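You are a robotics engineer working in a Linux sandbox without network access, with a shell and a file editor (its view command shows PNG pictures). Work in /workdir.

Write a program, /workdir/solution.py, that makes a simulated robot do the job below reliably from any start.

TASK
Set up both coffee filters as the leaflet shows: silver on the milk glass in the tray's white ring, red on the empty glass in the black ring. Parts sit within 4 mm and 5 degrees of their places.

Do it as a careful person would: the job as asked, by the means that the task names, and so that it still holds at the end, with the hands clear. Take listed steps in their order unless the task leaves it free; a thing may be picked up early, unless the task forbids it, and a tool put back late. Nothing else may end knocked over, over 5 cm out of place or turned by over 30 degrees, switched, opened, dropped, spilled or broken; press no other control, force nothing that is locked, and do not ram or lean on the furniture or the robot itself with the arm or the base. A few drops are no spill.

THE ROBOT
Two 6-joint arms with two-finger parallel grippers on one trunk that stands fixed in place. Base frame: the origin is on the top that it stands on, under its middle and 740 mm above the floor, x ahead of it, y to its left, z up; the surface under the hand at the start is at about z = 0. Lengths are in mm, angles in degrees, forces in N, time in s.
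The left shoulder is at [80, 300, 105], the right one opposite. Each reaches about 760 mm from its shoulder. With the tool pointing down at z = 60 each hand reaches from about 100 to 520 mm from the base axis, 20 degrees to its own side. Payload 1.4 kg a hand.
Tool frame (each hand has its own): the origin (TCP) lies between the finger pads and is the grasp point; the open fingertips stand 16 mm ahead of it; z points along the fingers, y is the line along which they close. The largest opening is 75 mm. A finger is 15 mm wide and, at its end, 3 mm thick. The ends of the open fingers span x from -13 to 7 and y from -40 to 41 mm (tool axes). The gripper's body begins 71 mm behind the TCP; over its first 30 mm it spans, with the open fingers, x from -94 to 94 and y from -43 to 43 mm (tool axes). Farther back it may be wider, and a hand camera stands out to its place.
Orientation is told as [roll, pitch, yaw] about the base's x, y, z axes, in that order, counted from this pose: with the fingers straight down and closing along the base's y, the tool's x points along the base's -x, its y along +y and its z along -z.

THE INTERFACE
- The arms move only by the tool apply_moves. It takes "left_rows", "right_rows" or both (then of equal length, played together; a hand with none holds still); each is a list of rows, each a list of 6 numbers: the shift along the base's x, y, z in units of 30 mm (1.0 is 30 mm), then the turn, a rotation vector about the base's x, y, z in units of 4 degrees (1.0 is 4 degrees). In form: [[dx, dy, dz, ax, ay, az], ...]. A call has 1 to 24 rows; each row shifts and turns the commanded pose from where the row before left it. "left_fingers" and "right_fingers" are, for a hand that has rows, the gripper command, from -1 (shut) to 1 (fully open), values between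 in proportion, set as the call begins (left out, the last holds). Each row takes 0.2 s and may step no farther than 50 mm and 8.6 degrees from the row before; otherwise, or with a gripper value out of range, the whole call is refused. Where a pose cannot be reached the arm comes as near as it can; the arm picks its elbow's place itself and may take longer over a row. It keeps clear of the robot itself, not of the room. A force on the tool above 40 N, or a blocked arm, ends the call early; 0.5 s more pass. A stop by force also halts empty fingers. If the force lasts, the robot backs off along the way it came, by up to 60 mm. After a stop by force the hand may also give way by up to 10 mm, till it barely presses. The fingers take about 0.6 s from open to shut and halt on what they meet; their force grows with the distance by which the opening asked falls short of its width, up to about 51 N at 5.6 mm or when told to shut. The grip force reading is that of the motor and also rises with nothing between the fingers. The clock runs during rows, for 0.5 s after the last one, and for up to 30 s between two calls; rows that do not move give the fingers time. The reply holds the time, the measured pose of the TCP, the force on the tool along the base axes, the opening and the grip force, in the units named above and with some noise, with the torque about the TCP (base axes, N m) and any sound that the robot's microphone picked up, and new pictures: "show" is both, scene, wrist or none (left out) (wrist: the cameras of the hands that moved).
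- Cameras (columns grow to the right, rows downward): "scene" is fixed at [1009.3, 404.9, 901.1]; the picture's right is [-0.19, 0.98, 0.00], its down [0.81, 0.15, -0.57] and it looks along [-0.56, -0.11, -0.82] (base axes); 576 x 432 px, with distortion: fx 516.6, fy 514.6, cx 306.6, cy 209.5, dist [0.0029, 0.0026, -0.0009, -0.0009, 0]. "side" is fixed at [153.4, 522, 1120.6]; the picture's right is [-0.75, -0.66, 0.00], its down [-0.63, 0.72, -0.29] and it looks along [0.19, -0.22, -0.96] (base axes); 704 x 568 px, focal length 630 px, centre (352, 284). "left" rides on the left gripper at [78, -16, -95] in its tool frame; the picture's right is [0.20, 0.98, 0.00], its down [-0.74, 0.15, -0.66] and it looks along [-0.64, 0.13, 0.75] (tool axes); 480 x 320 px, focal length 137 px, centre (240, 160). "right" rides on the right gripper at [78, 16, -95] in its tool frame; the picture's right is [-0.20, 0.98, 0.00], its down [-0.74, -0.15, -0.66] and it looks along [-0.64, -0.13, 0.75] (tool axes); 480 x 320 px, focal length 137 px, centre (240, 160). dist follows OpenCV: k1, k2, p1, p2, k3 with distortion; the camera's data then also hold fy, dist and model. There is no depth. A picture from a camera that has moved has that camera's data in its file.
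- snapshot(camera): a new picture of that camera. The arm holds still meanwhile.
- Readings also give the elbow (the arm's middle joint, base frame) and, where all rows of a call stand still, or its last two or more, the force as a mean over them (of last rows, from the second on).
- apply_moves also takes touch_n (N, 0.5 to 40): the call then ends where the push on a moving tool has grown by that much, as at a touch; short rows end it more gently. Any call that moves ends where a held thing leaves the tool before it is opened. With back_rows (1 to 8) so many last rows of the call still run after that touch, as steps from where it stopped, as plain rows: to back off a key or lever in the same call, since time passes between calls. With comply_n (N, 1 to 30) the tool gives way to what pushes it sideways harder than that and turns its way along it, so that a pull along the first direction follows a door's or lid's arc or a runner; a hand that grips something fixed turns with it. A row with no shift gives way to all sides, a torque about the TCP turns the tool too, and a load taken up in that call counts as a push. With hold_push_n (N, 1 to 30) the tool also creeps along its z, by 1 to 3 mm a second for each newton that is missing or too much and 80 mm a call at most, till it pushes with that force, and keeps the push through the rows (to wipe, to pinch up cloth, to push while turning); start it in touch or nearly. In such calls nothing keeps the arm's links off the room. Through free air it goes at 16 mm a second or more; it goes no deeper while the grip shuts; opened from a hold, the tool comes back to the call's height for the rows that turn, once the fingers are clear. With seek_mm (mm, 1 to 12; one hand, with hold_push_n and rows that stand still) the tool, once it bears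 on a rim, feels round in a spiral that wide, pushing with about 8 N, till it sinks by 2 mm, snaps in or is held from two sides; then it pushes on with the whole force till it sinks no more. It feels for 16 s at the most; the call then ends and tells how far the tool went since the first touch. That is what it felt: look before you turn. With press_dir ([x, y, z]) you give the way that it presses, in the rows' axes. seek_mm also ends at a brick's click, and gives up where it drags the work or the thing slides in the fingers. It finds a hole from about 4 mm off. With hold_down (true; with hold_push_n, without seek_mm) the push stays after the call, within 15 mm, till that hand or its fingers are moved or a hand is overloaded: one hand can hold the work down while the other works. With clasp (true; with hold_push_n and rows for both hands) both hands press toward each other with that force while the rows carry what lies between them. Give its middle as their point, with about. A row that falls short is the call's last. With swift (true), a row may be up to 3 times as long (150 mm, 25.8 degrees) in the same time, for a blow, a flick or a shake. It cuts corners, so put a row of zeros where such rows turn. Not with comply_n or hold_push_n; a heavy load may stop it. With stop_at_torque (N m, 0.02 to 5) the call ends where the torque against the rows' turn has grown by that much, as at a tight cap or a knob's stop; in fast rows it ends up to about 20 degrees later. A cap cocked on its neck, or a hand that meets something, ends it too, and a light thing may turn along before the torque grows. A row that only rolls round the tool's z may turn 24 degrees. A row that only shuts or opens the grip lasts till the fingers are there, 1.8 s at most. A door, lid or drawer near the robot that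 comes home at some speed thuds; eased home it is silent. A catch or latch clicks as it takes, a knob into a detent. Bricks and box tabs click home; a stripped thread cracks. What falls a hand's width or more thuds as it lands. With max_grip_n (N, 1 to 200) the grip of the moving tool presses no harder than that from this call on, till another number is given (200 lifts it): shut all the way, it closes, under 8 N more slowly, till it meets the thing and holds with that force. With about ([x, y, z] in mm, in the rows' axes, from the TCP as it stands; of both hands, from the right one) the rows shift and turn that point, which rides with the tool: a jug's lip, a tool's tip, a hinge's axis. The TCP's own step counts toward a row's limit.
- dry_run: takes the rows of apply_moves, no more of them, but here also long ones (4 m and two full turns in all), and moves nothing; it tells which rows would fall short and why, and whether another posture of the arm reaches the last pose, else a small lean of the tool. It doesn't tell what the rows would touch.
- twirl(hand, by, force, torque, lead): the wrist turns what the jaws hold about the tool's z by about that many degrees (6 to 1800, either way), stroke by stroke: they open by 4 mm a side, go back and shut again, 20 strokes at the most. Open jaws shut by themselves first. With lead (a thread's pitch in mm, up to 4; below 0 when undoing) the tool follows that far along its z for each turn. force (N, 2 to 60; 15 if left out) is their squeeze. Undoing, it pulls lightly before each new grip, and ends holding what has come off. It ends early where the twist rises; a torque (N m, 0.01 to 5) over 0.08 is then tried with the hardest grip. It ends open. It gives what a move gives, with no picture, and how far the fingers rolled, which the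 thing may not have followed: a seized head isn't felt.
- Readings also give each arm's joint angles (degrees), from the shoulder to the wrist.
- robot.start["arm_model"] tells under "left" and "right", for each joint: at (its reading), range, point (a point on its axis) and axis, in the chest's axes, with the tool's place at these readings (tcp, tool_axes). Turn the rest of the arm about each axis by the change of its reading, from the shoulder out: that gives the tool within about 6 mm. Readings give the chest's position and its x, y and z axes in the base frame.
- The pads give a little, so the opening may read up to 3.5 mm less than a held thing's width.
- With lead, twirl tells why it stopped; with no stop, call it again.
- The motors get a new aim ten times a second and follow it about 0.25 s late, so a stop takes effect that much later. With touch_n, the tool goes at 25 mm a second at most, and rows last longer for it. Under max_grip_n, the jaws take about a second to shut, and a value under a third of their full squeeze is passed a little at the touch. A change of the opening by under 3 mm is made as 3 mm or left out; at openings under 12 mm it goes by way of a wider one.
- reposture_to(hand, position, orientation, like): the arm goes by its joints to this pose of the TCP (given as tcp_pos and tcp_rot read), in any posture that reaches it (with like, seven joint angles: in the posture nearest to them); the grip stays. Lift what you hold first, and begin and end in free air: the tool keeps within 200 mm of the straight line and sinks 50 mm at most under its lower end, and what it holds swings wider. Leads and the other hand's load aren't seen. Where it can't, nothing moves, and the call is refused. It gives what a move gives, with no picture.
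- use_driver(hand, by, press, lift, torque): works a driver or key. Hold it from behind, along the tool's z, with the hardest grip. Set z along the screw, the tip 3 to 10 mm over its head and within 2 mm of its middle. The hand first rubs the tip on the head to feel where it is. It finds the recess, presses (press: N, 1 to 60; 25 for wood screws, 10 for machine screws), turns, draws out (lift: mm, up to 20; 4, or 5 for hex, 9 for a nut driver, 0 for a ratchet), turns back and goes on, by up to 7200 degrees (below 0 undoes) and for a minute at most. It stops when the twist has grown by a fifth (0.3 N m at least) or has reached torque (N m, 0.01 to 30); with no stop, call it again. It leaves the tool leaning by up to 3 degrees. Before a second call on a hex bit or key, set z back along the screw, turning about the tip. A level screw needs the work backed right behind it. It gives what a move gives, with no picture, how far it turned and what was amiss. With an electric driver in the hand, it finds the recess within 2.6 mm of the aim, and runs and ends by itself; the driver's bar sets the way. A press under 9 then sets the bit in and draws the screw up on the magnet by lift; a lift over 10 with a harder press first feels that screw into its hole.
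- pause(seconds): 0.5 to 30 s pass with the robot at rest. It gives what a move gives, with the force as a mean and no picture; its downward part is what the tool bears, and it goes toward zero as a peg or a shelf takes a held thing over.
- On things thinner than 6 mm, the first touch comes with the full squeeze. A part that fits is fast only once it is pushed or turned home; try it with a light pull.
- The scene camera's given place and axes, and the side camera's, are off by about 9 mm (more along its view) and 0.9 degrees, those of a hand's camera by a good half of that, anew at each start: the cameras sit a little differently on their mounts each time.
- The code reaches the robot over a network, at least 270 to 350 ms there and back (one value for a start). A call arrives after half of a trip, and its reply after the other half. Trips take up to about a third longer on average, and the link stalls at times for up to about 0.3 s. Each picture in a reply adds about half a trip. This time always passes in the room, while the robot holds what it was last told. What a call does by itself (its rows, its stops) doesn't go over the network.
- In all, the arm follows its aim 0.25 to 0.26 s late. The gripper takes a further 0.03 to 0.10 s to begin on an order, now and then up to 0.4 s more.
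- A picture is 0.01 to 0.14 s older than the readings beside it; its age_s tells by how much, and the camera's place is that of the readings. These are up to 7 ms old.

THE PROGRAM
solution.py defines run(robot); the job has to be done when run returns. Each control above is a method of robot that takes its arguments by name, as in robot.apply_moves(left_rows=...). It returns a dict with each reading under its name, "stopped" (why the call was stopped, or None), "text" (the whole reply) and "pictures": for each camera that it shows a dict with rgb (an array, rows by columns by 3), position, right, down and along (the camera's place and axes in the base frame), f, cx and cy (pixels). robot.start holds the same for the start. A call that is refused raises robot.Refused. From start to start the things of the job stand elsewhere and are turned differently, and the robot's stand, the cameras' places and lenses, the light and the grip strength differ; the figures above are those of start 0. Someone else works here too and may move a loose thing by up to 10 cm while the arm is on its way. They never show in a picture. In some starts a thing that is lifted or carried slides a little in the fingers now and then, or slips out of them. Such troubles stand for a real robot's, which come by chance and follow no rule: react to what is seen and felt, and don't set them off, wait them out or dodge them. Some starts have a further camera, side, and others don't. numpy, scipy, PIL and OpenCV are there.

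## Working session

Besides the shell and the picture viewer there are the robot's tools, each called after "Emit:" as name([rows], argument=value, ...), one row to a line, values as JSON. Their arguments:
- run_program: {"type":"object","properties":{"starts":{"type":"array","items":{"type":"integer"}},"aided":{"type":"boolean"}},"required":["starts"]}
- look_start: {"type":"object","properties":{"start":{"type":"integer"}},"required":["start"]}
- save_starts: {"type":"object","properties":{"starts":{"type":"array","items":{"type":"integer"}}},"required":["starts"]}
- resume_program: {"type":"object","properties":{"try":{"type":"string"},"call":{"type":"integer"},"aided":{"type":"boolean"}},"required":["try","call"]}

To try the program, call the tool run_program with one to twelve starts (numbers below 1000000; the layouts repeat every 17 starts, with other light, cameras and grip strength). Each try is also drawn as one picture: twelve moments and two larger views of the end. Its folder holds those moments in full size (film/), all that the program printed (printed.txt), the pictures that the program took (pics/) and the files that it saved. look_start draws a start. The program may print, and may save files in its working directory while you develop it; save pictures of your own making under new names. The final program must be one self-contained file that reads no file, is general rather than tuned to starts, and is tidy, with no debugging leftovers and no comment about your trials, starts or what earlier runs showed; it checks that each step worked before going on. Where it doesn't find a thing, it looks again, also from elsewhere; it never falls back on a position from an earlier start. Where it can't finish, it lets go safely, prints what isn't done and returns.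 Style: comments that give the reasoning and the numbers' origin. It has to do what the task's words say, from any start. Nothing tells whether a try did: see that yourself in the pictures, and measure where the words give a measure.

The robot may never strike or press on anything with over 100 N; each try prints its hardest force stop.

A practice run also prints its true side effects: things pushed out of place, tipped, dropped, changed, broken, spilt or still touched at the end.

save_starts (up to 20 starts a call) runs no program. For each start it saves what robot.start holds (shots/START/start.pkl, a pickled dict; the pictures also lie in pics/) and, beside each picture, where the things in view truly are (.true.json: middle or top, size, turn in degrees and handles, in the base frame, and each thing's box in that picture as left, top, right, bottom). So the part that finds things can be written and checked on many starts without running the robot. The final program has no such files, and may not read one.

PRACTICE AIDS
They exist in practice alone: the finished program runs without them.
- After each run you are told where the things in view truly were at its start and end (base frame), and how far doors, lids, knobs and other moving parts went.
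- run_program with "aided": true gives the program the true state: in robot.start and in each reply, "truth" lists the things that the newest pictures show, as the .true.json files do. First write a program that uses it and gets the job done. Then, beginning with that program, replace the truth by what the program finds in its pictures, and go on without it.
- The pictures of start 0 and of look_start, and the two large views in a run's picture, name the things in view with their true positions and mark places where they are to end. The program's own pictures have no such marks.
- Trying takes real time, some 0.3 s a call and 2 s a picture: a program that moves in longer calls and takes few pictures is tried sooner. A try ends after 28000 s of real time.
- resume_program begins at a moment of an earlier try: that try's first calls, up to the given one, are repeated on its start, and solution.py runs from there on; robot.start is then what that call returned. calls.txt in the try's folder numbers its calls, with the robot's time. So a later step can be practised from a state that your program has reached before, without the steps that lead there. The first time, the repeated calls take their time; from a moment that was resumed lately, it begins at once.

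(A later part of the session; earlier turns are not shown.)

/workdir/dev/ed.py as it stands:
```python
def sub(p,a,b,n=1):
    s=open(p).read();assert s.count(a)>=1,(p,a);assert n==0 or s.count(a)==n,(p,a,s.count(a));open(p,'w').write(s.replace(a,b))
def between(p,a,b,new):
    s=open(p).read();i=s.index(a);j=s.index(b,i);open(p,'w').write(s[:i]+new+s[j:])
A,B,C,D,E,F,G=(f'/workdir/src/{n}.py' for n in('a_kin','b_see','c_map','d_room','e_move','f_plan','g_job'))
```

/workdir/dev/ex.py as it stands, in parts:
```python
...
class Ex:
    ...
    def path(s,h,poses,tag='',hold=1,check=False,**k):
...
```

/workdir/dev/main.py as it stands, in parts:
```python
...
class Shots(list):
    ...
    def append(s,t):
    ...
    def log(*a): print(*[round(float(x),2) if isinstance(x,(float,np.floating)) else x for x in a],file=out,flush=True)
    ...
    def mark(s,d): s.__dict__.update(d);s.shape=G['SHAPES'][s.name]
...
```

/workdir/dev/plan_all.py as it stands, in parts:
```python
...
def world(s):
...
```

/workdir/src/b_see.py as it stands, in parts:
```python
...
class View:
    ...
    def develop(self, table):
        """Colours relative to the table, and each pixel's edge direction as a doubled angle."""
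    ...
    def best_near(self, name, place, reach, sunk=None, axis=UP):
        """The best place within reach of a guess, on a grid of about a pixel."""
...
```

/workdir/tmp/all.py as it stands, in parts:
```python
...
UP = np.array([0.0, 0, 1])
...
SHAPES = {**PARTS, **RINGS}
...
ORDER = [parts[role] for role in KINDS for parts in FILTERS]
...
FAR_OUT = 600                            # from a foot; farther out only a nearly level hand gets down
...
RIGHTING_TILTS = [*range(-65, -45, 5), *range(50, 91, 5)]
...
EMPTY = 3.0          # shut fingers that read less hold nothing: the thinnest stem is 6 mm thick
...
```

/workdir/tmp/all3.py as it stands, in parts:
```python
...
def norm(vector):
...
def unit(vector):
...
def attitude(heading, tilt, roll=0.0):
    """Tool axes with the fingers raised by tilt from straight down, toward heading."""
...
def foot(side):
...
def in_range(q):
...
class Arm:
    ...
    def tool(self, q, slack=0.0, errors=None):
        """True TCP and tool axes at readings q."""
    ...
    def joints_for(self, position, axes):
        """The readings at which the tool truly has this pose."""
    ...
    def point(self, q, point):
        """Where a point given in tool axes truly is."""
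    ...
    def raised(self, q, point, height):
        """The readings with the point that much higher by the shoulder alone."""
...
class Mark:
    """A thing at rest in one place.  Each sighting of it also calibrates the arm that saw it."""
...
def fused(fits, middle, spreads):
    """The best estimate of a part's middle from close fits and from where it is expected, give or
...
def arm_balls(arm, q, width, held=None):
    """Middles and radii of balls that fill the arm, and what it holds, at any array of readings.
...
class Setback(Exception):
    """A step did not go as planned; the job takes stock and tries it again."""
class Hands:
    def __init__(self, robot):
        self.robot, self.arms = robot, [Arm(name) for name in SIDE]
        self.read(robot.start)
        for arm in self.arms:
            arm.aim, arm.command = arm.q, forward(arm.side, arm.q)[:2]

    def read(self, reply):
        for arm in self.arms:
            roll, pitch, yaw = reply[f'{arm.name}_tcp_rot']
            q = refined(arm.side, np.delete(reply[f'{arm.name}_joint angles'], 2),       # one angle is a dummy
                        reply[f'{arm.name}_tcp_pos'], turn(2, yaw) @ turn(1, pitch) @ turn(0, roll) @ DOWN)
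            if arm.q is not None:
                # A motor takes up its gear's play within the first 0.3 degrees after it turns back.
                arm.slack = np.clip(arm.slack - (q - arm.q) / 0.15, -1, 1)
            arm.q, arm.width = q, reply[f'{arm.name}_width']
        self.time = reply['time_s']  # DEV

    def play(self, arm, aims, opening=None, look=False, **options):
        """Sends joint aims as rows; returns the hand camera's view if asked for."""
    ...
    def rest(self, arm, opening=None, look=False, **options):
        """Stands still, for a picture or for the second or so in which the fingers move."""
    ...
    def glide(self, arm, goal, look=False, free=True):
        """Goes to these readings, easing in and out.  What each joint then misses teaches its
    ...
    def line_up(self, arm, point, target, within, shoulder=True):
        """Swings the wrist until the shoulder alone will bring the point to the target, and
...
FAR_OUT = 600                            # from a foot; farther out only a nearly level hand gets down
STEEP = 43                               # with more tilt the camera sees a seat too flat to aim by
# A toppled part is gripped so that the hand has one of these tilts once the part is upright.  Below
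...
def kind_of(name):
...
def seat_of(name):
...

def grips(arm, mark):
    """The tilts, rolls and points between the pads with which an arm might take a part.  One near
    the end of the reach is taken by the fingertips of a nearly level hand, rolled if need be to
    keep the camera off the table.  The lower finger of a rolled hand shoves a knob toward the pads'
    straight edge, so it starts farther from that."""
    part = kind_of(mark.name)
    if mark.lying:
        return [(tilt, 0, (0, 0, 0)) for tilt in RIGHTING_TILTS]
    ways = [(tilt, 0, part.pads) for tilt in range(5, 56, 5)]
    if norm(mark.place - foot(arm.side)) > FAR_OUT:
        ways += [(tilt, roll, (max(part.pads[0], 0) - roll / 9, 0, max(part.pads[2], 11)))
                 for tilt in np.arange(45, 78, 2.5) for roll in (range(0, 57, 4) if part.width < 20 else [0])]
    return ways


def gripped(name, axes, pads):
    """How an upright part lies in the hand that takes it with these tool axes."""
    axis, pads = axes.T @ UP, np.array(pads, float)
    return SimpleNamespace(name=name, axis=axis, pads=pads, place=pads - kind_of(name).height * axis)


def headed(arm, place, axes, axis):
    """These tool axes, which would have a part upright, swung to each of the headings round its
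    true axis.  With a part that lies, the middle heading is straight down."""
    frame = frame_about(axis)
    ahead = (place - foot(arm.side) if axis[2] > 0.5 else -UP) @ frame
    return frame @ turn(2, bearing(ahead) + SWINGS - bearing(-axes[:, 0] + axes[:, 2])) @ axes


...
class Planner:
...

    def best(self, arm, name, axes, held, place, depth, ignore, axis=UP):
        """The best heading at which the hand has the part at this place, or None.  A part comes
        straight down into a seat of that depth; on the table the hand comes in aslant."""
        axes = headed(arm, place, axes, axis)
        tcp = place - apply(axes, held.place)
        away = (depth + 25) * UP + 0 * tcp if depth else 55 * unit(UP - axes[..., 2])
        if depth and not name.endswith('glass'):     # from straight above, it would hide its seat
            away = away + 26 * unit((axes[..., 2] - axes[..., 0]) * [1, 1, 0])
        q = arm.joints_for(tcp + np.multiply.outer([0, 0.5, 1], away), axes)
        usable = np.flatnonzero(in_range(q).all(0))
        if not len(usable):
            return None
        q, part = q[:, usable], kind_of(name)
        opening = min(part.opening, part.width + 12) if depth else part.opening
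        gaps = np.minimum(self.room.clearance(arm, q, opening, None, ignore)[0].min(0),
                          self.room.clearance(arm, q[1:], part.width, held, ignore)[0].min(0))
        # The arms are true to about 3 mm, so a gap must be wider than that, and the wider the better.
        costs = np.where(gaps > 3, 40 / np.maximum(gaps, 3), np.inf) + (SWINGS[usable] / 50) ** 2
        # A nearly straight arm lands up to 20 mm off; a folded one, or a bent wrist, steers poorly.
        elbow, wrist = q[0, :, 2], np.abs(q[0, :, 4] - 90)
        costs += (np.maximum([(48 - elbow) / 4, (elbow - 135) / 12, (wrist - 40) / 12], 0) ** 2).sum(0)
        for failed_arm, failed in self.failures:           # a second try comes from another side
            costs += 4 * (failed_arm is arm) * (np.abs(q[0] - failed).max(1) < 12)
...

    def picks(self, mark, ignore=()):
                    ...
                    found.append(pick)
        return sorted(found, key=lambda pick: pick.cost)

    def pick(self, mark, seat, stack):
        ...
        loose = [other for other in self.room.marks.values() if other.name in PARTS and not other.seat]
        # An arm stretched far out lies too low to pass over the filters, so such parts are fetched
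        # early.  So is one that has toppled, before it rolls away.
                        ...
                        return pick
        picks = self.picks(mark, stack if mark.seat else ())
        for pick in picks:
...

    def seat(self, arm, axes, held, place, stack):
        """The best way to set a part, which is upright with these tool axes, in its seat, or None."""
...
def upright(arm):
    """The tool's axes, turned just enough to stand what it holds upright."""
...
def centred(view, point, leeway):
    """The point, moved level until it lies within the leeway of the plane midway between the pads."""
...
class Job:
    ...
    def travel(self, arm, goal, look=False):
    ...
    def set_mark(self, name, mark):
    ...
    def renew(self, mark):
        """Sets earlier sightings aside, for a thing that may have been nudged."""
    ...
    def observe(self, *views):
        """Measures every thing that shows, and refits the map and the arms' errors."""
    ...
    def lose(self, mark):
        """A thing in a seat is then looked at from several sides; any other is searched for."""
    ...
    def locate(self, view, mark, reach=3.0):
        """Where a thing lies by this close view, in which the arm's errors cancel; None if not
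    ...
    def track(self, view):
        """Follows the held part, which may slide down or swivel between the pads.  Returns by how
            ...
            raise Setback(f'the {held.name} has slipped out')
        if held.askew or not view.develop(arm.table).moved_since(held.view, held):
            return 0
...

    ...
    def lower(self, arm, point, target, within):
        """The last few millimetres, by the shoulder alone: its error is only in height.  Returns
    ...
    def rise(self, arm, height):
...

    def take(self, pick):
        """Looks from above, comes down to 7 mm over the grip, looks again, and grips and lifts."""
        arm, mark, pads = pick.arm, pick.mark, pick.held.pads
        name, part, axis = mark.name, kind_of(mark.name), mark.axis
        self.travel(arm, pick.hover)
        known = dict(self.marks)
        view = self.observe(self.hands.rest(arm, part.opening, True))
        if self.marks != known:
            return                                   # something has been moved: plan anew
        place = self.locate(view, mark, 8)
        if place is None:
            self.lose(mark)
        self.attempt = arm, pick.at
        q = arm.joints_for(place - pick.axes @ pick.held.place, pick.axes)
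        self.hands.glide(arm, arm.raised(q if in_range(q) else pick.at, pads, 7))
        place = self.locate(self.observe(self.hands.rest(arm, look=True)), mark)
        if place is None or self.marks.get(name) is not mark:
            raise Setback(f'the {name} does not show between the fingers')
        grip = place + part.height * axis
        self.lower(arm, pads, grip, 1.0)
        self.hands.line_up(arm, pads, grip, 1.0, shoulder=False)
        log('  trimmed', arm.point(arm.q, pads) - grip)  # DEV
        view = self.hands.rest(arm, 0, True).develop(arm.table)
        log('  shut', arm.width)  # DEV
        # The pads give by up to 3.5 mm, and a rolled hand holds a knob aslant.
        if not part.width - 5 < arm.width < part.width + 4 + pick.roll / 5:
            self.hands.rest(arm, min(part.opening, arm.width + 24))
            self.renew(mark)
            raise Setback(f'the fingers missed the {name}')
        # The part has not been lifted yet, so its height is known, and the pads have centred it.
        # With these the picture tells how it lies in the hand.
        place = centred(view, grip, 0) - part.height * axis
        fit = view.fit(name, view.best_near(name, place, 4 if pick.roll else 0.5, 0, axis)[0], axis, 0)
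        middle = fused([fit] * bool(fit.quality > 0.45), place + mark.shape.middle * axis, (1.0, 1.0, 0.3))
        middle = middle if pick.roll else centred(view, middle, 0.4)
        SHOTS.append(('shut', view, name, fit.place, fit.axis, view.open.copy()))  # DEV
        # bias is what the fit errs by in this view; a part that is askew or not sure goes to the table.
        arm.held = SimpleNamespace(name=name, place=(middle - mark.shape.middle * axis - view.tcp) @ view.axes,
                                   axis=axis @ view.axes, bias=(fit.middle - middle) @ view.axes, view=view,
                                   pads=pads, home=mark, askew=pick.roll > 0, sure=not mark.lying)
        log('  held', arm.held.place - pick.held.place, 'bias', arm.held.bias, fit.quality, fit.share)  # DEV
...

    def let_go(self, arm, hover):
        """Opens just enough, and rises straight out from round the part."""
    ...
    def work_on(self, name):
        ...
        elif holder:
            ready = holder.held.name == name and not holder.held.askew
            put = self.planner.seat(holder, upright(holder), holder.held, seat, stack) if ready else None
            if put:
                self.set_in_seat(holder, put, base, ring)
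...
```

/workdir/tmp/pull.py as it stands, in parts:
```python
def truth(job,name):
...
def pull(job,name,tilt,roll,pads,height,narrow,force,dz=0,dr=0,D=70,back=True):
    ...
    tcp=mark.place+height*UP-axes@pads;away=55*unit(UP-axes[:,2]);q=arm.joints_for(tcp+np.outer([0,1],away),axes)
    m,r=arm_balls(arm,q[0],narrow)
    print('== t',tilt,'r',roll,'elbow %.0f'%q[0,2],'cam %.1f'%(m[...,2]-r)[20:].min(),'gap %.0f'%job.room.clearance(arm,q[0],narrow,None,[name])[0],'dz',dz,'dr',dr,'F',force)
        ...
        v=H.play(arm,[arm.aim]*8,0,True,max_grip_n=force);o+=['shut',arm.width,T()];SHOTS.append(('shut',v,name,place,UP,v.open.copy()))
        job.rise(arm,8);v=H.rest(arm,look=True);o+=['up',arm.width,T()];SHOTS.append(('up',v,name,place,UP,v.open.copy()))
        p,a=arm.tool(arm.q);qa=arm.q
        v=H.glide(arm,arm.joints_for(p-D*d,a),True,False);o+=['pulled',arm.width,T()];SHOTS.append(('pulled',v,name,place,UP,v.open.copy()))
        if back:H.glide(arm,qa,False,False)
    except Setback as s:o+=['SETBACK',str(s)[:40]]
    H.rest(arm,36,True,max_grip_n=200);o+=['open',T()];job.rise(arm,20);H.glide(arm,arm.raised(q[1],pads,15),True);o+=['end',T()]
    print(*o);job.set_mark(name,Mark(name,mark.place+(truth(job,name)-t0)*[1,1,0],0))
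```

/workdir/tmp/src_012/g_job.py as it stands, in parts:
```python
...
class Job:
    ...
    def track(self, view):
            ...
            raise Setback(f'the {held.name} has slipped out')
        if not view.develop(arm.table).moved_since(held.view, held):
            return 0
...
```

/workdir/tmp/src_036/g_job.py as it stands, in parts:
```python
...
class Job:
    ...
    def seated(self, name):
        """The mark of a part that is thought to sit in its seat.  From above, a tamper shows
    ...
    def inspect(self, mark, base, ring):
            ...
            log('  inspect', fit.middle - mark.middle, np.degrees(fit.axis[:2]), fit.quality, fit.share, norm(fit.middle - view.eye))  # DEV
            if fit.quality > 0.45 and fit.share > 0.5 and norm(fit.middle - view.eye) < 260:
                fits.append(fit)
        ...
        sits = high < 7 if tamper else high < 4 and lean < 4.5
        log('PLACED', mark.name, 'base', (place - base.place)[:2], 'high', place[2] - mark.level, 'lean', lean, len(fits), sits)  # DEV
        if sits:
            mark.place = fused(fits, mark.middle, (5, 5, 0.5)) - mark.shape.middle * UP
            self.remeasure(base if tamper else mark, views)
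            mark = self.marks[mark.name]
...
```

Emit:
resume_program(try="032_start1022", call=49, aided=true)

```text
start 1022: the program ran to its end; ended at 370 s after 80 calls; force stops 0; side effects: none; picture: runs/038_start1022/film.png
truly, at the start (base frame, mm): coffee tray middle [357.0, -155.0, 10.0], turned -34.0 degrees; milk glass middle [555.0, -287.0, 41.0], turned -87.0 degrees; silver filter saucer middle [334.0, 124.0, 9.0], turned -110.0 degrees; silver filter chamber middle [418.0, 39.0, 26.0], turned 21.0 degrees; silver filter tamper middle [805.0, -272.0, 19.0], turned 167.0 degrees; silver filter lid middle [135.0, -152.0, 16.0], turned 78.0 degrees; empty glass middle [65.0, 78.0, 41.0], turned -46.0 degrees; red filter saucer middle [403.0, -420.0, 9.0], turned -171.0 degrees; red filter chamber middle [641.0, -420.0, 26.0], turned 131.0 degrees; red filter tamper middle [220.0, 50.0, 19.0], turned 77.0 degrees; red filter lid middle [503.0, -517.0, 16.0], turned -40.0 degrees; leaflet middle [682.0, 18.0, 133.0], turned -47.0 degrees
truly, at the end (base frame, mm): coffee tray middle [357.0, -155.0, 10.0], turned -34.0 degrees; milk glass middle [555.0, -287.0, 41.0], turned -87.0 degrees; silver filter saucer middle [334.0, 124.0, 9.0], turned -110.0 degrees; silver filter chamber middle [418.0, 39.0, 26.0], turned 21.0 degrees; silver filter tamper middle [826.0, -246.0, 19.0], turned 161.0 degrees; silver filter lid middle [135.0, -152.0, 16.0], turned 78.0 degrees; empty glass middle [65.0, 78.0, 41.0], turned -46.0 degrees; red filter saucer middle [403.0, -420.0, 9.0], turned -171.0 degrees; red filter chamber middle [641.0, -420.0, 26.0], turned 131.0 degrees; red filter tamper middle [220.0, 50.0, 19.0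], turned 77.0 degrees; red filter lid middle [503.0, -517.0, 16.0], turned -40.0 degrees; leaflet middle [682.0, 18.0, 133.0], turned -47.0 degrees
== t 70 r 36 elbow 32 cam 4.9 gap 21 dz 0 dr 0 F 5
err [ 0.1 -0.2 -0.9] cam 4.5 [0, 0, 0] shut 12.4 [3, 9, 6] up 12.4 [3, 9, 7] pulled 12.2 [-26, 10, 6] open [12, 21, 0] end [12, 21, 0]
== t 70 r 36 elbow 25 cam 4.8 gap 20 dz 0 dr 0 F 2
err [-0.   0.2 -1. ] cam 0.0 [-1, 0, 0] shut 14.5 [0, 4, 1] SETBACK stopped in row 5 (right hand): the held  open [0, 5, 0] end [0, 5, 0]
== t 70 r 40 elbow 18 cam 7.9 gap 23 dz -2 dr 0 F 5
err [-2.8 -0.1  2.4] cam 13.7 [9, 0, 0] shut 0.0 [10, 0, 0] up 0.0 [10, 0, 0] pulled 0.0 [10, 0, 0] open [10, -1, 0] end [10, -1, 0]
== t 70 r 40 elbow nan cam nan gap nan dz 2 dr 0 F 5
  r = _umath_linalg.det(a, signature=signature)
alg/_linalg.py", line 1862, in svd
    u, s, vh = gufunc(a, signature=signature)
               ~~~~~~^^^^^^^^^^^^^^^^^^^^^^^^
    raise LinAlgError("SVD did not converge")
numpy.linalg.LinAlgError: SVD did not converge
```

```bash
cd /workdir && python3 - <<'E'
s=open('tmp/pull.py').read()
s=s.replace("""        job.rise(arm,8);v=H.rest(arm,look=True);o+=['up',arm.width,T()];SHOTS.append(('up',v,name,place,UP,v.open.copy()))
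        p,a=arm.tool(arm.q);qa=arm.q
        v=H.glide(arm,arm.joints_for(p-D*d,a),True,False)""","""        p,a=arm.tool(arm.q);p=p+6*UP;sh=np.array(T(),float)
        v=H.glide(arm,arm.joints_for(p-D*d,a),True,False)""")
s=s.replace("if back:H.glide(arm,qa,False,False)","if back:H.glide(arm,arm.joints_for(p-(6+2*sh[0])*d-2.2*sh[1]*F[1],a),False,False)")
s=s.replace("job.set_mark(name,Mark(name,mark.place+(truth(job,name)-t0)*[1,1,0],0))","job.set_mark(name,Mark(name,mark.place+np.nan_to_num(truth(job,name)-t0)*[1,1,0],0))")
s=s.replace("    m,r=arm_balls(arm,q[0],narrow)","    if not np.isfinite(q).all():print('out of reach');return\n    m,r=arm_balls(arm,q[0],narrow)")
open('tmp/pull.py','w').write(s)
E
cat > tmp/patch.py <<'E'
exec(open('/workdir/tmp/pull.py').read())
n='silver tamper'
pull(job,n,70,36,(1,0,11),34,24,10,D=30)
pull(job,n,70,40,(1,0,11),34,24,10,dz=-2,D=25)
pull(job,n,70,40,(1,0,11),34,24,10,dz=2,D=25)
pull(job,n,70,40,(1,0,11),34,24,10,dr=-3,D=25)
pull(job,n,70,40,(1,0,11),34,24,10,dr=3,D=25)
pull(job,n,70,40,(1,0,11),34,24,5,dz=-2,D=25)
pull(job,n,70,40,(1,0,11),34,24,5,dz=2,D=25)
pull(job,n,70,40,(1,0,11),34,24,5,dr=-3,D=25)
pull(job,n,70,40,(1,0,11),34,24,5,dr=3,D=25)
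pull(job,n,70,48,(1,0,11),31,24,5,D=25)
raise Exception('end')
E
```

```text
(no output)
```

Emit:
resume_program(try="032_start1022", call=49, aided=true)

```text
start 1022: the program ran to its end; ended at 552 s after 161 calls; force stops 0; side effects: none; picture: runs/039_start1022/film.png
truly, at the start (base frame, mm): coffee tray middle [357.0, -155.0, 10.0], turned -34.0 degrees; milk glass middle [555.0, -287.0, 41.0], turned -87.0 degrees; silver filter saucer middle [334.0, 124.0, 9.0], turned -110.0 degrees; silver filter chamber middle [418.0, 39.0, 26.0], turned 21.0 degrees; silver filter tamper middle [805.0, -272.0, 19.0], turned 167.0 degrees; silver filter lid middle [135.0, -152.0, 16.0], turned 78.0 degrees; empty glass middle [65.0, 78.0, 41.0], turned -46.0 degrees; red filter saucer middle [403.0, -420.0, 9.0], turned -171.0 degrees; red filter chamber middle [641.0, -420.0, 26.0], turned 131.0 degrees; red filter tamper middle [220.0, 50.0, 19.0], turned 77.0 degrees; red filter lid middle [503.0, -517.0, 16.0], turned -40.0 degrees; leaflet middle [682.0, 18.0, 133.0], turned -47.0 degrees
truly, at the end (base frame, mm): coffee tray middle [357.0, -155.0, 10.0], turned -34.0 degrees; milk glass middle [555.0, -287.0, 41.0], turned -87.0 degrees; silver filter saucer middle [334.0, 124.0, 9.0], turned -110.0 degrees; silver filter chamber middle [418.0, 39.0, 26.0], turned 21.0 degrees; silver filter tamper middle [761.0, -289.0, 19.0], turned 117.0 degrees; silver filter lid middle [135.0, -152.0, 16.0], turned 78.0 degrees; empty glass middle [65.0, 78.0, 41.0], turned -46.0 degrees; red filter saucer middle [403.0, -420.0, 9.0], turned -171.0 degrees; red filter chamber middle [641.0, -420.0, 26.0], turned 131.0 degrees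; red filter tamper middle [220.0, 50.0, 19.0], turned 77.0 degrees; red filter lid middle [503.0, -517.0, 16.0], turned -40.0 degrees; leaflet middle [682.0, 18.0, 133.0], turned -47.0 degrees
== t 70 r 36 elbow 32 cam 3.9 gap 18 dz 0 dr 0 F 10
err [ 2.1  0.3 -0.9] cam 1.3 [0, 0, 0] shut 15.8 [0, 3, 0] pulled 15.8 [-30, 2, 3] open [-6, -5, 0] end [-6, -5, 0]
== t 70 r 40 elbow 46 cam 7.9 gap 26 dz -2 dr 0 F 10
err [ 0.7  0.3 -0. ] cam 7.5 [0, 1, 0] shut 16.0 [1, 3, 0] pulled 16.0 [-25, 4, 4] open [-6, -5, 0] end [-6, -5, 0]
== t 70 r 40 elbow 50 cam 8.1 gap 26 dz 2 dr 0 F 10
err [-0.2 -1.  -0.3] cam 9.7 [0, 1, 0] shut 0.0 [0, 11, 0] pulled 0.0 [-2, 11, 0] open [-2, 11, 0] end [-2, 11, 0]
== t 70 r 40 elbow 51 cam 8.0 gap 26 dz 0 dr -3 F 10
err [-0.2 -0.2  0.7] cam 9.8 [0, 0, 0] shut 16.0 [0, 2, 0] pulled 16.0 [-24, 3, 5] open [-5, -4, 0] end [-5, -4, 0]
== t 70 r 40 elbow 54 cam 7.8 gap 24 dz 0 dr 3 F 10
err [ 0.5 -0.2 -0.1] cam 2.4 [0, 1, 0] shut 13.6 [2, 5, 3] pulled 11.8 [-19, 10, 8] open [2, 1, 0] end [2, 1, 0]
== t 70 r 40 elbow 53 cam 7.8 gap 25 dz -2 dr 0 F 5
err [ 0.1 -0.6 -0.4] cam 5.3 [0, 1, 0] shut 16.4 [1, 1, 0] pulled 16.4 [-26, 2, 4] open [-8, -2, 0] end [-8, -2, 0]
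== t 70 r 40 elbow 58 cam 8.1 gap 19 dz 2 dr 0 F 5
err [ 0.2  0.1 -0.7] cam 11.8 [0, 1, 0] shut 12.8 [3, 8, 4] pulled 12.6 [-22, 9, 7] open [-6, -12, 0] end [-6, -12, 0]
== t 70 r 40 elbow 62 cam 8.3 gap 18 dz 0 dr -3 F 5
err [-1.8 -0.9 -1.9] cam 8.4 [0, 3, 0] shut 16.4 [0, 2, 0] pulled 16.4 [-25, 2, 3] open [-6, -5, 0] end [-6, -5, 0]
== t 70 r 40 elbow 64 cam 7.9 gap 17 dz 0 dr 3 F 5
err [-0.7  0.   0.1] cam 7.9 [0, 0, 0] shut 0.0 [0, 9, 0] pulled 0.0 [-1, 9, 0] open [-1, 9, 0] end [-1, 9, 0]
== t 70 r 48 elbow 65 cam 14.0 gap 11 dz 0 dr 0 F 5
err [ 1.4 -0.2 -0.1] cam 11.0 [0, 1, 0] shut 16.7 [0, 2, 1] pulled 16.7 [-25, 1, 4] open [-6, -5, 0] end [-6, -5, 0]
end
```

```bash
cd /workdir && python3 - <<'E'
import sys;sys.path.insert(0,'dev')
from ed import *
sub(F,"""STEEP = 43 ""","""DRAWN_TO = 660                           # ... and up to here it needs no roll to get down to a knob
STEEP = 43 """)
between(F,"def grips(arm, mark):","def headed(",'''def grips(arm, mark):
    """The tilts, rolls and points between the pads with which an arm might take a part.  One near
    the end of the reach is taken by the fingertips of a nearly level hand.  For a knob, which is
    low, that hand may have to be rolled to keep its camera off the table."""
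    part, out = kind_of(mark.name), norm(mark.place - foot(arm.side))
    if mark.lying:
        return [(tilt, 0, (0, 0, 0)) for tilt in RIGHTING_TILTS]
    ways = [(tilt, 0, part.pads) for tilt in range(5, 56, 5)]
    if out > FAR_OUT:
        tips = max(part.pads[0], 0), 0, max(part.pads[2], 11)
        rolls = range(12, 57, 4) if part.width < 20 and out > DRAWN_TO + 20 else ()
        ways += [(tilt, roll, tips) for tilt in np.arange(45, 78, 2.5) for roll in (0, *rolls)]
    return ways


def gripped(name, axes, pads, roll):
    """How an upright part lies in the hand that takes it with these tool axes.  Every 12 degrees
    of roll raise the upper pad by about 1 mm, and that pad has to stay under the knob's top."""
    axis, pads = axes.T @ UP, np.array(pads, float)
    height = SHAPES[name].height - 2.5 - roll / 12 if roll else kind_of(name).height
    return SimpleNamespace(name=name, axis=axis, pads=pads, height=height, place=pads - height * axis)


''')
sub(F,'''    def best(self, arm, name, axes, held, place, depth, ignore, axis=UP):
        """The best heading at which the hand has the part at this place, or None.  A part comes
        straight down into a seat of that depth; on the table the hand comes in aslant."""
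''','''    def best(self, arm, name, axes, held, place, depth, ignore, axis=UP, pull=None):
        """The best heading at which the hand has the part at this place, or None.  A part comes
        straight down into a seat of that depth; on the table the hand comes in aslant.  With a
        pull, there must also be room to draw the part that far."""
''')
sub(F,"""        q = arm.joints_for(tcp + np.multiply.outer([0, 0.5, 1], away), axes)
""","""        shifts = [0 * away, away / 2, away]
        if pull is not None:
            shifts += [pull * share + 0 * away for share in (0.5, 0.75, 1)] + [pull + away]
        q = arm.joints_for(tcp + shifts, axes)
""")
between(F,"""        for arm in self.arms:
            for tilt, roll, pads in grips(arm, mark):""","        return sorted(found","""        for arm in self.arms:
            out = (mark.place - foot(arm.side)) * [1, 1, 0]
            for tilt, roll, pads in grips(arm, mark):
                axes = attitude(0, tilt, roll * arm.side)
                held = gripped(mark.name, axes, pads, roll)
                pull = DRAWN_TO * unit(out) - out + 6 * UP if roll else None
                pick = self.best(arm, mark.name, axes, held, mark.place, 0, [mark.name, *ignore], mark.axis, pull)
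                if pick:
                    pick.mark, pick.held, pick.pull = mark, held, pull
                    pick.tilt, pick.roll = tilt, roll  # DEV
                    pick.cost += abs(tilt - 10) / 8 + roll / 4 + (pads != kind_of(mark.name).pads)
                    found.append(pick)
""")
between(G,"    def take(self, pick):","    def let_go(",'''    def take(self, pick):
        """Looks from above, comes down to 7 mm over the grip, looks again, and closes on the part."""
        arm, mark, pads = pick.arm, pick.mark, pick.held.pads
        part, rolled = kind_of(mark.name), pick.pull is not None
        self.travel(arm, pick.hover)
        known = dict(self.marks)
        view = self.observe(self.hands.rest(arm, part.opening, True))
        if self.marks != known:
            return                                   # something has been moved: plan anew
        place = self.locate(view, mark, 8)
        if place is None:
            self.lose(mark)
        self.attempt = arm, pick.at
        q = arm.joints_for(place - pick.axes @ pick.held.place, pick.axes)
        self.hands.glide(arm, arm.raised(q if in_range(q) else pick.at, pads, 7))
        # The lower finger of a rolled hand would land on the part if it stayed wide open.
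        place = self.locate(self.observe(self.hands.rest(arm, part.width + 12 if rolled else None, True)), mark)
        if place is None or self.marks.get(mark.name) is not mark:
            raise Setback(f'the {mark.name} does not show between the fingers')
        grip = place + pick.held.height * mark.axis
        self.lower(arm, pads, grip, 1.0)
        self.hands.line_up(arm, pads, grip, 1.0, shoulder=False)
        log('  trimmed', arm.point(arm.q, pads) - grip)  # DEV
        if rolled:
            self.draw_in(pick)
        else:
            self.lift(pick, grip)

    def draw_in(self, pick):
        """A rolled hand holds a knob only aslant, and a hard squeeze could shoot it away.  So the
        part is pinched lightly and drawn in just over the table, to where it can be taken properly."""
        arm, name = pick.arm, pick.mark.name
        try:
            self.hands.play(arm, [arm.aim] * 8, 0, max_grip_n=7)     # a light grip takes 2 s to shut
            log('  pinched', arm.width)  # DEV
            if arm.width < EMPTY:
                raise Setback(f'the fingers missed the {name}')
            tcp, axes = arm.tool(arm.q)
            self.hands.glide(arm, arm.joints_for(tcp + pick.pull, axes), free=False)
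        finally:
            log('  drawn', arm.width, arm.point(arm.q, pick.held.place) - pick.mark.place, pick.pull)  # DEV
            self.set_mark(name, Mark(name, arm.point(arm.q, pick.held.place) * [1, 1, 0], 0))
            self.hands.rest(arm, kind_of(name).opening, max_grip_n=200)
        self.rise(arm, 40)

    def lift(self, pick, grip):
        """Grips the part at this point, measures how it lies in the hand, and lifts it."""
        arm, mark = pick.arm, pick.mark
        name, part, axis = mark.name, kind_of(mark.name), mark.axis
        view = self.hands.rest(arm, 0, True).develop(arm.table)
        log('  shut', arm.width)  # DEV
        if not part.width - 5 < arm.width < part.width + 4:          # the pads give by up to 3.5 mm
            self.hands.rest(arm, min(part.opening, arm.width + 24))
            self.renew(mark)
            raise Setback(f'the fingers missed the {name}')
        # The part has not been lifted yet, so its height is known, and the pads have centred it.
        # With these the picture tells how it lies in the hand.
        place = centred(view, grip, 0) - part.height * axis
        fit = view.fit(name, view.best_near(name, place, 0.5, 0, axis)[0], axis, 0)
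        middle = fused([fit] * bool(fit.quality > 0.45), place + mark.shape.middle * axis, (1.0, 1.0, 0.3))
        middle = centred(view, middle, 0.4)
        SHOTS.append(('shut', view, name, fit.place, fit.axis, view.open.copy()))  # DEV
        # bias is what the fit errs by in this view; a part whose pose is not sure goes to the table.
        arm.held = SimpleNamespace(name=name, place=(middle - mark.shape.middle * axis - view.tcp) @ view.axes,
                                   axis=axis @ view.axes, bias=(fit.middle - middle) @ view.axes, view=view,
                                   pads=pick.held.pads, home=mark, sure=not mark.lying)
        log('  held', arm.held.place - pick.held.place, 'bias', arm.held.bias, fit.quality, fit.share)  # DEV
        self.set_mark(name, None)
        self.rise(arm, 12 + (mark.sunk or 0))
        self.track(self.hands.glide(arm, pick.hover, True))

''')
sub(G,"if held.askew or not view.develop","if not view.develop")
sub(G,"""            ready = holder.held.name == name and not holder.held.askew
            put = self.planner.seat(holder, upright(holder), holder.held, seat, stack) if ready else None
""","""            wanted = holder.held.name == name
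            put = self.planner.seat(holder, upright(holder), holder.held, seat, stack) if wanted else None
""")
E
python3 dev/plan_all.py 2>&1 | cut -c1-220 | grep r[0-9]
```

```text
0 red tamper r668 t60 roll0 gap9
1 silver lid r626 t45 roll0 gap29 | red tamper r747 NONE
2 silver tamper r746 t70 roll36 gap5
4 milk glass r737 t72 roll0 gap34 | red lid r716 t62 roll24 gap12
5 red chamber r701 t62 roll0 gap25
8 empty glass r656 t55 roll0 gap64
10 red chamber r667 t55 roll0 gap19
11 red lid r651 t50 roll0 gap25
15 red tamper r105 t5 roll0 gap8
```

```bash
cd /workdir && cat > dev/stages.py <<'E'
src=open('/workdir/dev/plan_all.py').read().split('for s in range(17)')[0];exec(src)
for s,n in ((0,'red tamper'),(1,'red tamper'),(2,'silver tamper'),(4,'red lid'),(5,'red chamber'),(10,'red chamber'),(11,'red lid')):
    room,arms=world(s);P=Planner(arms,room);o=[];m=room.marks[n]
    for k in ORDER:
        picks=P.picks(m)
        if picks:
            p=picks[0];o.append(f't{p.tilt:.0f}r{p.roll}g{p.gap:.0f}e{p.at[2]:.0f}')
            if p.roll:
                old=m.place;m.place=old+p.pull*[1,1,0]+12*unit(old-foot(p.arm.side));pp=P.picks(m);m.place=old
                o[-1]+='>'+(f't{pp[0].tilt:.0f}r{pp[0].roll}g{pp[0].gap:.0f}' if pp else 'NONE')
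        else:o.append('-')
        if k==n:break
        base=room.marks[seat_of(k)];level=base.level+kind_of(k).level;room.marks[k]=Mark(k,base.place*[1,1,0]+level*UP,level,base.name,0)
    print(s,n,*o)
E
python3 dev/stages.py
```

```text
0 red tamper t60r0g9e33 t60r0g9e33 t55r0g49e56 t55r0g49e56 t55r0g49e56 t55r0g49e56 t55r0g49e56 t55r0g49e56
1 red tamper - - t72r44g12e47>t55r0g49 t72r40g9e44>t55r0g49 t72r40g9e44>t55r0g49 - - -
2 silver tamper t70r36g5e40>t55r0g38 t72r44g12e48>t55r0g49 t72r44g12e48>t55r0g49 t72r44g12e48>t55r0g49 t72r44g12e48>t55r0g49 t72r44g12e48>t55r0g49 t72r44g12e48>t55r0g49
4 red lid t62r24g12e45>t52r0g42 t62r24g12e45>t52r0g42 t62r24g12e45>t52r0g42 t62r24g12e45>t52r0g42 t62r24g12e45>t52r0g42 t62r24g12e45>t52r0g42 t62r24g12e45>t52r0g42 t62r24g12e45>t52r0g42 t62r24g12e45>t52r0g42 t62r24g12e45>t55r0g22
5 red chamber t62r0g25e50 t62r0g25e50 t62r0g25e50 t62r0g25e50 t62r0g25e50 t62r0g25e50
10 red chamber t55r0g19e49 t55r0g39e51 t55r0g39e51 t55r0g39e51 t55r0g39e51 t55r0g39e51
11 red lid t50r0g25e49 t50r0g25e49 t50r0g25e49 t50r0g25e49 t50r0g57e56 t50r0g57e56 t50r0g57e56 t50r0g57e56 t50r0g57e56 t50r0g57e56
```

```bash
cd /workdir && python3 - <<'E'
import sys;sys.path.insert(0,'dev')
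from ed import *
sub(F,"shifts += [pull * share + 0 * away for share in (0.5, 0.75, 1)] + [pull + away]","shifts += [pull * [share, share, 1] + 0 * away for share in (0.33, 0.67, 1)] + [pull + away]")
between(F,"        # An arm stretched far out lies too low","        picks = self.picks(mark, stack","""        glasses = [other.name for other in loose if other.name.endswith('glass')]
        # An arm stretched far out lies too low to pass over the filters, so such parts are fetched
        # early, as soon as no glass hampers that.  So is one that has toppled, before it rolls away.
        for other in loose:
            if other.lying or min(norm(other.place - foot(arm.side)) for arm in self.arms) > FAR_OUT + 20:
                for pick in self.picks(other)[:1]:
                    if other.lying or (pick.gap > 5 and pick.cost < self.picks(other, glasses)[0].cost + 3):
                        return pick
""")
E
sed -i "s/e{p.at\[2\]:.0f}')/e{p.at[2]:.0f}c{p.cost:.0f}')/" dev/stages.py; time python3 dev/stages.py | cut -c1-200
```

```text
0 red tamper t60r0g9e33c27 t60r0g9e33c27 t55r0g49e56c6 t55r0g49e56c6 t55r0g49e56c6 t55r0g49e56c6 t55r0g49e56c6 t55r0g49e56c6
1 red tamper - - t72r44g20e47c23>t55r0g49 t70r40g18e41c25>t55r0g49 t70r40g18e41c25>t55r0g49 - - -
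2 silver tamper t70r36g6e40c28>t55r0g38 t72r44g20e48c22>t55r0g49 t72r44g20e48c22>t55r0g49 t72r44g20e48c22>t55r0g49 t72r44g20e48c22>t55r0g49 t72r44g20e48c22>t55r0g49 t72r44g20e48c22>t55r0g49
4 red lid t62r28g21e46c17>t52r0g42 t62r28g21e46c17>t52r0g42 t62r28g21e46c17>t52r0g42 t62r28g21e46c17>t52r0g42 t62r28g21e46c17>t52r0g42 t62r28g21e46c17>t52r0g42 t62r28g21e46c17>t52r0g42 t62r28g21e46c17
5 red chamber t62r0g25e50c9 t62r0g25e50c9 t62r0g25e50c9 t62r0g25e50c9 t62r0g25e50c9 t62r0g25e50c9
10 red chamber t55r0g19e49c9 t55r0g39e51c7 t55r0g39e51c7 t55r0g39e51c7 t55r0g39e51c7 t55r0g39e51c7
11 red lid t50r0g25e49c7 t50r0g25e49c7 t50r0g25e49c7 t50r0g25e49c7 t50r0g57e56c6 t50r0g57e56c6 t50r0g57e56c6 t50r0g57e56c6 t50r0g57e56c6 t50r0g57e56c6
real	0m31.293s
user	0m31.084s
sys	0m0.408s
```

```bash
cd /workdir && python3 - <<'E'
import sys;sys.path.insert(0,'dev')
from ed import *
between(G,"            if fit.quality > 0.45 and fit.share > 0.5 and norm","        log('PLACED'","""            if fit.share > 0.5 and norm(fit.middle - view.eye) < 260:
                fits.append(fit)
        # A part fits by 0.65 or more.  An empty seat mimics it under 0.45, or else some 7 mm too low.
        # A faint fit is taken for a part that sits badly only once the part is nowhere else.
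        plain = bool(fits) and np.median([fit.quality for fit in fits]) > 0.55
        fits = [fit for fit in fits if fit.quality > 0.45]
        place = fused(fits, mark.middle, (5, 5, 3)) - mark.shape.middle * UP
        level = self.seated(mark.name).level
        log('PLAIN', plain, place[2] - level)  # DEV
        if place[2] < level - 2.5 or not (plain or (fits and mark.name in self.unfound)):
            self.set_mark(mark.name, None)
            raise Setback(f'the {mark.name} does not show in the {base.name}')
        lean = np.degrees(norm(np.median([fit.axis[:2] for fit in fits], axis=0)))
        # Of the tamper only the knob shows, which tells its height roughly and no lean; but once
        # it is inside the chamber its flat disc can only come to lie flat.
        tamper, high = mark.name.endswith('tamper'), place[2] - level
        sits = plain and (high < 7 if tamper else high < 4 and lean < 4.5)
""")
sub(G,"""            mark.place = fused(fits, mark.middle, (5, 5, 0.5)) - mark.shape.middle * UP
""","""            mark.place[2] = mark.level = level
            mark.place = fused(fits, mark.middle, (5, 5, 0.5)) - mark.shape.middle * UP
""")
E
rm tmp/patch.py; echo '{}' > tmp/topple_plan.txt
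sed -n '/def inspect/,/the course of/p' src/g_job.py
```

```text
    def inspect(self, mark, base, ring):
        """Checks in views from several sides that a part sits in its seat, within the 4 mm and 5
        degrees asked for.  A part that rests on a rim leans by 7 degrees or more."""
        views = self.look_round(self.nearest_arm(mark.place), mark)
        leans, fits = box_corners(*[np.arange(-12, 13, 4)] * 2, [0]), []
        for view in views:
            across = unit(np.cross(mark.middle - view.eye, UP))
            shifts = box_corners(np.arange(-8, 9), [0], np.arange(-8, 14)) @ np.array([across, across, UP])
            fit = view.best_pose(mark.name, mark.middle, UP, mark.sunk, shifts, leans, mark.middle)
            SHOTS.append(('inspect', view, mark.name, fit.place, fit.axis, view.open.copy()))  # DEV
            log('  inspect', fit.middle - mark.middle, np.degrees(fit.axis[:2]), fit.quality, fit.share, norm(fit.middle - view.eye))  # DEV
            if fit.share > 0.5 and norm(fit.middle - view.eye) < 260:
                fits.append(fit)
        # A part fits by 0.65 or more.  An empty seat mimics it under 0.45, or else some 7 mm too low.
        # A faint fit is taken for a part that sits badly only once the part is nowhere else.
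        plain = bool(fits) and np.median([fit.quality for fit in fits]) > 0.55
        fits = [fit for fit in fits if fit.quality > 0.45]
        place = fused(fits, mark.middle, (5, 5, 3)) - mark.shape.middle * UP
        level = self.seated(mark.name).level
        log('PLAIN', plain, place[2] - level)  # DEV
        if place[2] < level - 2.5 or not (plain or (fits and mark.name in self.unfound)):
            self.set_mark(mark.name, None)
            raise Setback(f'the {mark.name} does not show in the {base.name}')
        lean = np.degrees(norm(np.median([fit.axis[:2] for fit in fits], axis=0)))
        # Of the tamper only the knob shows, which tells its height roughly and no lean; but once
        # it is inside the chamber its flat disc can only come to lie flat.
        tamper, high = mark.name.endswith('tamper'), place[2] - level
        sits = plain and (high < 7 if tamper else high < 4 and lean < 4.5)
        log('PLACED', mark.name, 'base', (place - base.place)[:2], 'high', place[2] - mark.level, 'lean', lean, len(fits), sits)  # DEV
        if sits:
            mark.place[2] = mark.level = level
            mark.place = fused(fits, mark.middle, (5, 5, 0.5)) - mark.shape.middle * UP
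            self.remeasure(base if tamper else mark, views)
            mark = self.marks[mark.name]
        else:
            mark.place, mark.level, mark.sightings = place, place[2], []
        # The tamper and the lid are centred by the chamber, so they cannot be set any better.  The
        # others may be 2.5 mm off, which leaves 1.5 for the measuring; after a resetting a little more.
        off = norm((mark.place - ring.place)[:2]) * (kind_of(mark.name).width > 20)
        mark.amiss = not sits or off > 2.5 + 0.5 * self.resettings[mark.name]
        log('RING', (mark.place - ring.place)[:2], 'AMISS' if mark.amiss else '')  # DEV
        if mark.amiss:
            self.resettings[mark.name] += 1
        else:
            self.done.add(mark.name)

    # ----- the course of the job -----
```

Emit:
run_program(starts=[1021,1024,1022,1026], aided=true)

```text
start 1021: the program ran to its end; ended at 1325 s after 459 calls; force stops 0; side effects: none; picture: runs/040_start1021/film.png
truly, at the start (base frame, mm): coffee tray middle [371.0, 283.0, 10.0], turned -142.0 degrees; milk glass middle [366.0, 76.0, 41.0], turned 72.0 degrees; silver filter saucer middle [480.0, 549.0, 9.0], turned -109.0 degrees; silver filter chamber middle [557.0, 413.0, 26.0], turned -88.0 degrees; silver filter tamper middle [140.0, 98.0, 19.0], turned -35.0 degrees; silver filter lid middle [655.0, 495.0, 16.0], turned 26.0 degrees; empty glass middle [623.0, 265.0, 41.0], turned 42.0 degrees; red filter saucer middle [496.0, 139.0, 9.0], turned -136.0 degrees; red filter chamber middle [292.0, -83.0, 26.0], turned 42.0 degrees; red filter tamper middle [806.0, 336.0, 19.0], turned -79.0 degrees; red filter lid middle [131.0, -47.0, 16.0], turned -16.0 degrees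; leaflet middle [552.0, -86.0, 133.0], turned -127.0 degrees
truly, at the end (base frame, mm): coffee tray middle [371.0, 283.0, 10.0], turned -142.0 degrees; milk glass middle [420.0, 322.0, 50.0], turned 113.0 degrees; silver filter saucer middle [419.0, 322.0, 93.0], turned -140.0 degrees; silver filter chamber middle [420.0, 322.0, 119.0], turned -57.0 degrees; silver filter tamper middle [419.0, 323.0, 128.0], turned 13.0 degrees; silver filter lid middle [419.0, 321.0, 154.0], turned -8.0 degrees; empty glass middle [322.0, 245.0, 50.0], turned 34.0 degrees; red filter saucer middle [322.0, 245.0, 93.0], turned -127.0 degrees; red filter chamber middle [322.0, 244.0, 119.0], turned 80.0 degrees; red filter tamper middle [321.0, 243.0, 128.0], turned -79.0 degrees; red filter lid middle [322.0, 244.0, 154.0], turned 42.0 degrees; leaflet middle [552.0, -86.0, 133.0], turned -127.0 degrees
Both filters are set up.

start 1024: the program ran to its end; ended at 1355 s after 502 calls; force stops 0; side effects: none; picture: runs/040_start1024/film.png
truly, at the start (base frame, mm): coffee tray middle [318.0, -281.0, 10.0], turned -160.0 degrees; milk glass middle [730.0, -606.0, 41.0], turned 129.0 degrees; silver filter saucer middle [174.0, 131.0, 9.0], turned 156.0 degrees; silver filter chamber middle [370.0, -54.0, 26.0], turned 135.0 degrees; silver filter tamper middle [443.0, -431.0, 19.0], turned 131.0 degrees; silver filter lid middle [46.0, -114.0, 16.0], turned 98.0 degrees; empty glass middle [233.0, -110.0, 41.0], turned -60.0 degrees; red filter saucer middle [478.0, -576.0, 9.0], turned -37.0 degrees; red filter chamber middle [586.0, -452.0, 26.0], turned 10.0 degrees; red filter tamper middle [302.0, 59.0, 19.0], turned 100.0 degrees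; red filter lid middle [773.0, -368.0, 16.0], turned 16.0 degrees; leaflet middle [564.0, 37.0, 133.0], turned -51.0 degrees
truly, at the end (base frame, mm): coffee tray middle [318.0, -281.0, 10.0], turned -160.0 degrees; milk glass middle [377.0, -260.0, 50.0], turned -169.0 degrees; silver filter saucer middle [376.0, -259.0, 93.0], turned 88.0 degrees; silver filter chamber middle [376.0, -260.0, 119.0], turned 105.0 degrees; silver filter tamper middle [375.0, -259.0, 128.0], turned 126.0 degrees; silver filter lid middle [375.0, -260.0, 154.0], turned 70.0 degrees; empty glass middle [259.0, -301.0, 50.0], turned -108.0 degrees; red filter saucer middle [259.0, -301.0, 93.0], turned -22.0 degrees; red filter chamber middle [258.0, -301.0, 119.0], turned 25.0 degrees; red filter tamper middle [257.0, -301.0, 128.0], turned 14.0 degrees; red filter lid middle [258.0, -302.0, 154.0], turned -29.0 degrees; leaflet middle [564.0, 37.0, 133.0], turned -51.0 degrees
Both filters are set up.

start 1022: the program ran to its end; ended at 1308 s after 462 calls; force stops 0; side effects: none; picture: runs/040_start1022/film.png
truly, at the start (base frame, mm): coffee tray middle [357.0, -155.0, 10.0], turned -34.0 degrees; milk glass middle [555.0, -287.0, 41.0], turned -87.0 degrees; silver filter saucer middle [334.0, 124.0, 9.0], turned -110.0 degrees; silver filter chamber middle [418.0, 39.0, 26.0], turned 21.0 degrees; silver filter tamper middle [805.0, -272.0, 19.0], turned 167.0 degrees; silver filter lid middle [135.0, -152.0, 16.0], turned 78.0 degrees; empty glass middle [65.0, 78.0, 41.0], turned -46.0 degrees; red filter saucer middle [403.0, -420.0, 9.0], turned -171.0 degrees; red filter chamber middle [641.0, -420.0, 26.0], turned 131.0 degrees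; red filter tamper middle [220.0, 50.0, 19.0], turned 77.0 degrees; red filter lid middle [503.0, -517.0, 16.0], turned -40.0 degrees; leaflet middle [682.0, 18.0, 133.0], turned -47.0 degrees
truly, at the end (base frame, mm): coffee tray middle [357.0, -155.0, 10.0], turned -34.0 degrees; milk glass middle [305.0, -120.0, 50.0], turned -51.0 degrees; silver filter saucer middle [304.0, -120.0, 93.0], turned -140.0 degrees; silver filter chamber middle [305.0, -120.0, 119.0], turned 25.0 degrees; silver filter tamper middle [305.0, -121.0, 128.0], turned -157.0 degrees; silver filter lid middle [305.0, -120.0, 154.0], turned 89.0 degrees; empty glass middle [409.0, -189.0, 50.0], turned -128.0 degrees; red filter saucer middle [408.0, -189.0, 93.0], turned -133.0 degrees; red filter chamber middle [407.0, -189.0, 119.0], turned 161.0 degrees; red filter tamper middle [406.0, -189.0, 128.0], turned 28.0 degrees; red filter lid middle [406.0, -188.0, 154.0], turned 4.0 degrees
Both filters are set up.

start 1026: the program ran to its end; ended at 1427 s after 475 calls; force stops 0; side effects: none; picture: runs/040_start1026/film.png
truly, at the start (base frame, mm): coffee tray middle [256.0, -10.0, 10.0], turned -94.0 degrees; milk glass middle [509.0, -235.0, 41.0], turned -12.0 degrees; silver filter saucer middle [108.0, 94.0, 9.0], turned -14.0 degrees; silver filter chamber middle [226.0, 392.0, 26.0], turned -111.0 degrees; silver filter tamper middle [165.0, -189.0, 19.0], turned -88.0 degrees; silver filter lid middle [398.0, 145.0, 16.0], turned -116.0 degrees; empty glass middle [269.0, 232.0, 41.0], turned 74.0 degrees; red filter saucer middle [231.0, -376.0, 9.0], turned 93.0 degrees; red filter chamber middle [401.0, -160.0, 26.0], turned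 116.0 degrees; red filter tamper middle [319.0, 361.0, 19.0], turned 150.0 degrees; red filter lid middle [478.0, -499.0, 16.0], turned -132.0 degrees; leaflet middle [610.0, 101.0, 133.0], turned -94.0 degrees
truly, at the end (base frame, mm): coffee tray middle [256.0, -10.0, 10.0], turned -94.0 degrees; milk glass middle [261.0, 52.0, 50.0], turned 50.0 degrees; silver filter saucer middle [261.0, 52.0, 93.0], turned 11.0 degrees; silver filter chamber middle [260.0, 51.0, 119.0], turned 170.0 degrees; silver filter tamper middle [259.0, 51.0, 128.0], turned -51.0 degrees; silver filter lid middle [260.0, 52.0, 154.0], turned -142.0 degrees; empty glass middle [252.0, -73.0, 50.0], turned 20.0 degrees; red filter saucer middle [251.0, -73.0, 93.0], turned 177.0 degrees; red filter chamber middle [251.0, -72.0, 119.0], turned 119.0 degrees; red filter tamper middle [250.0, -71.0, 128.0], turned 74.0 degrees; red filter lid middle [250.0, -72.0, 154.0], turned -66.0 degrees
Setback: the red chamber is not where it was.
Both filters are set up.
```

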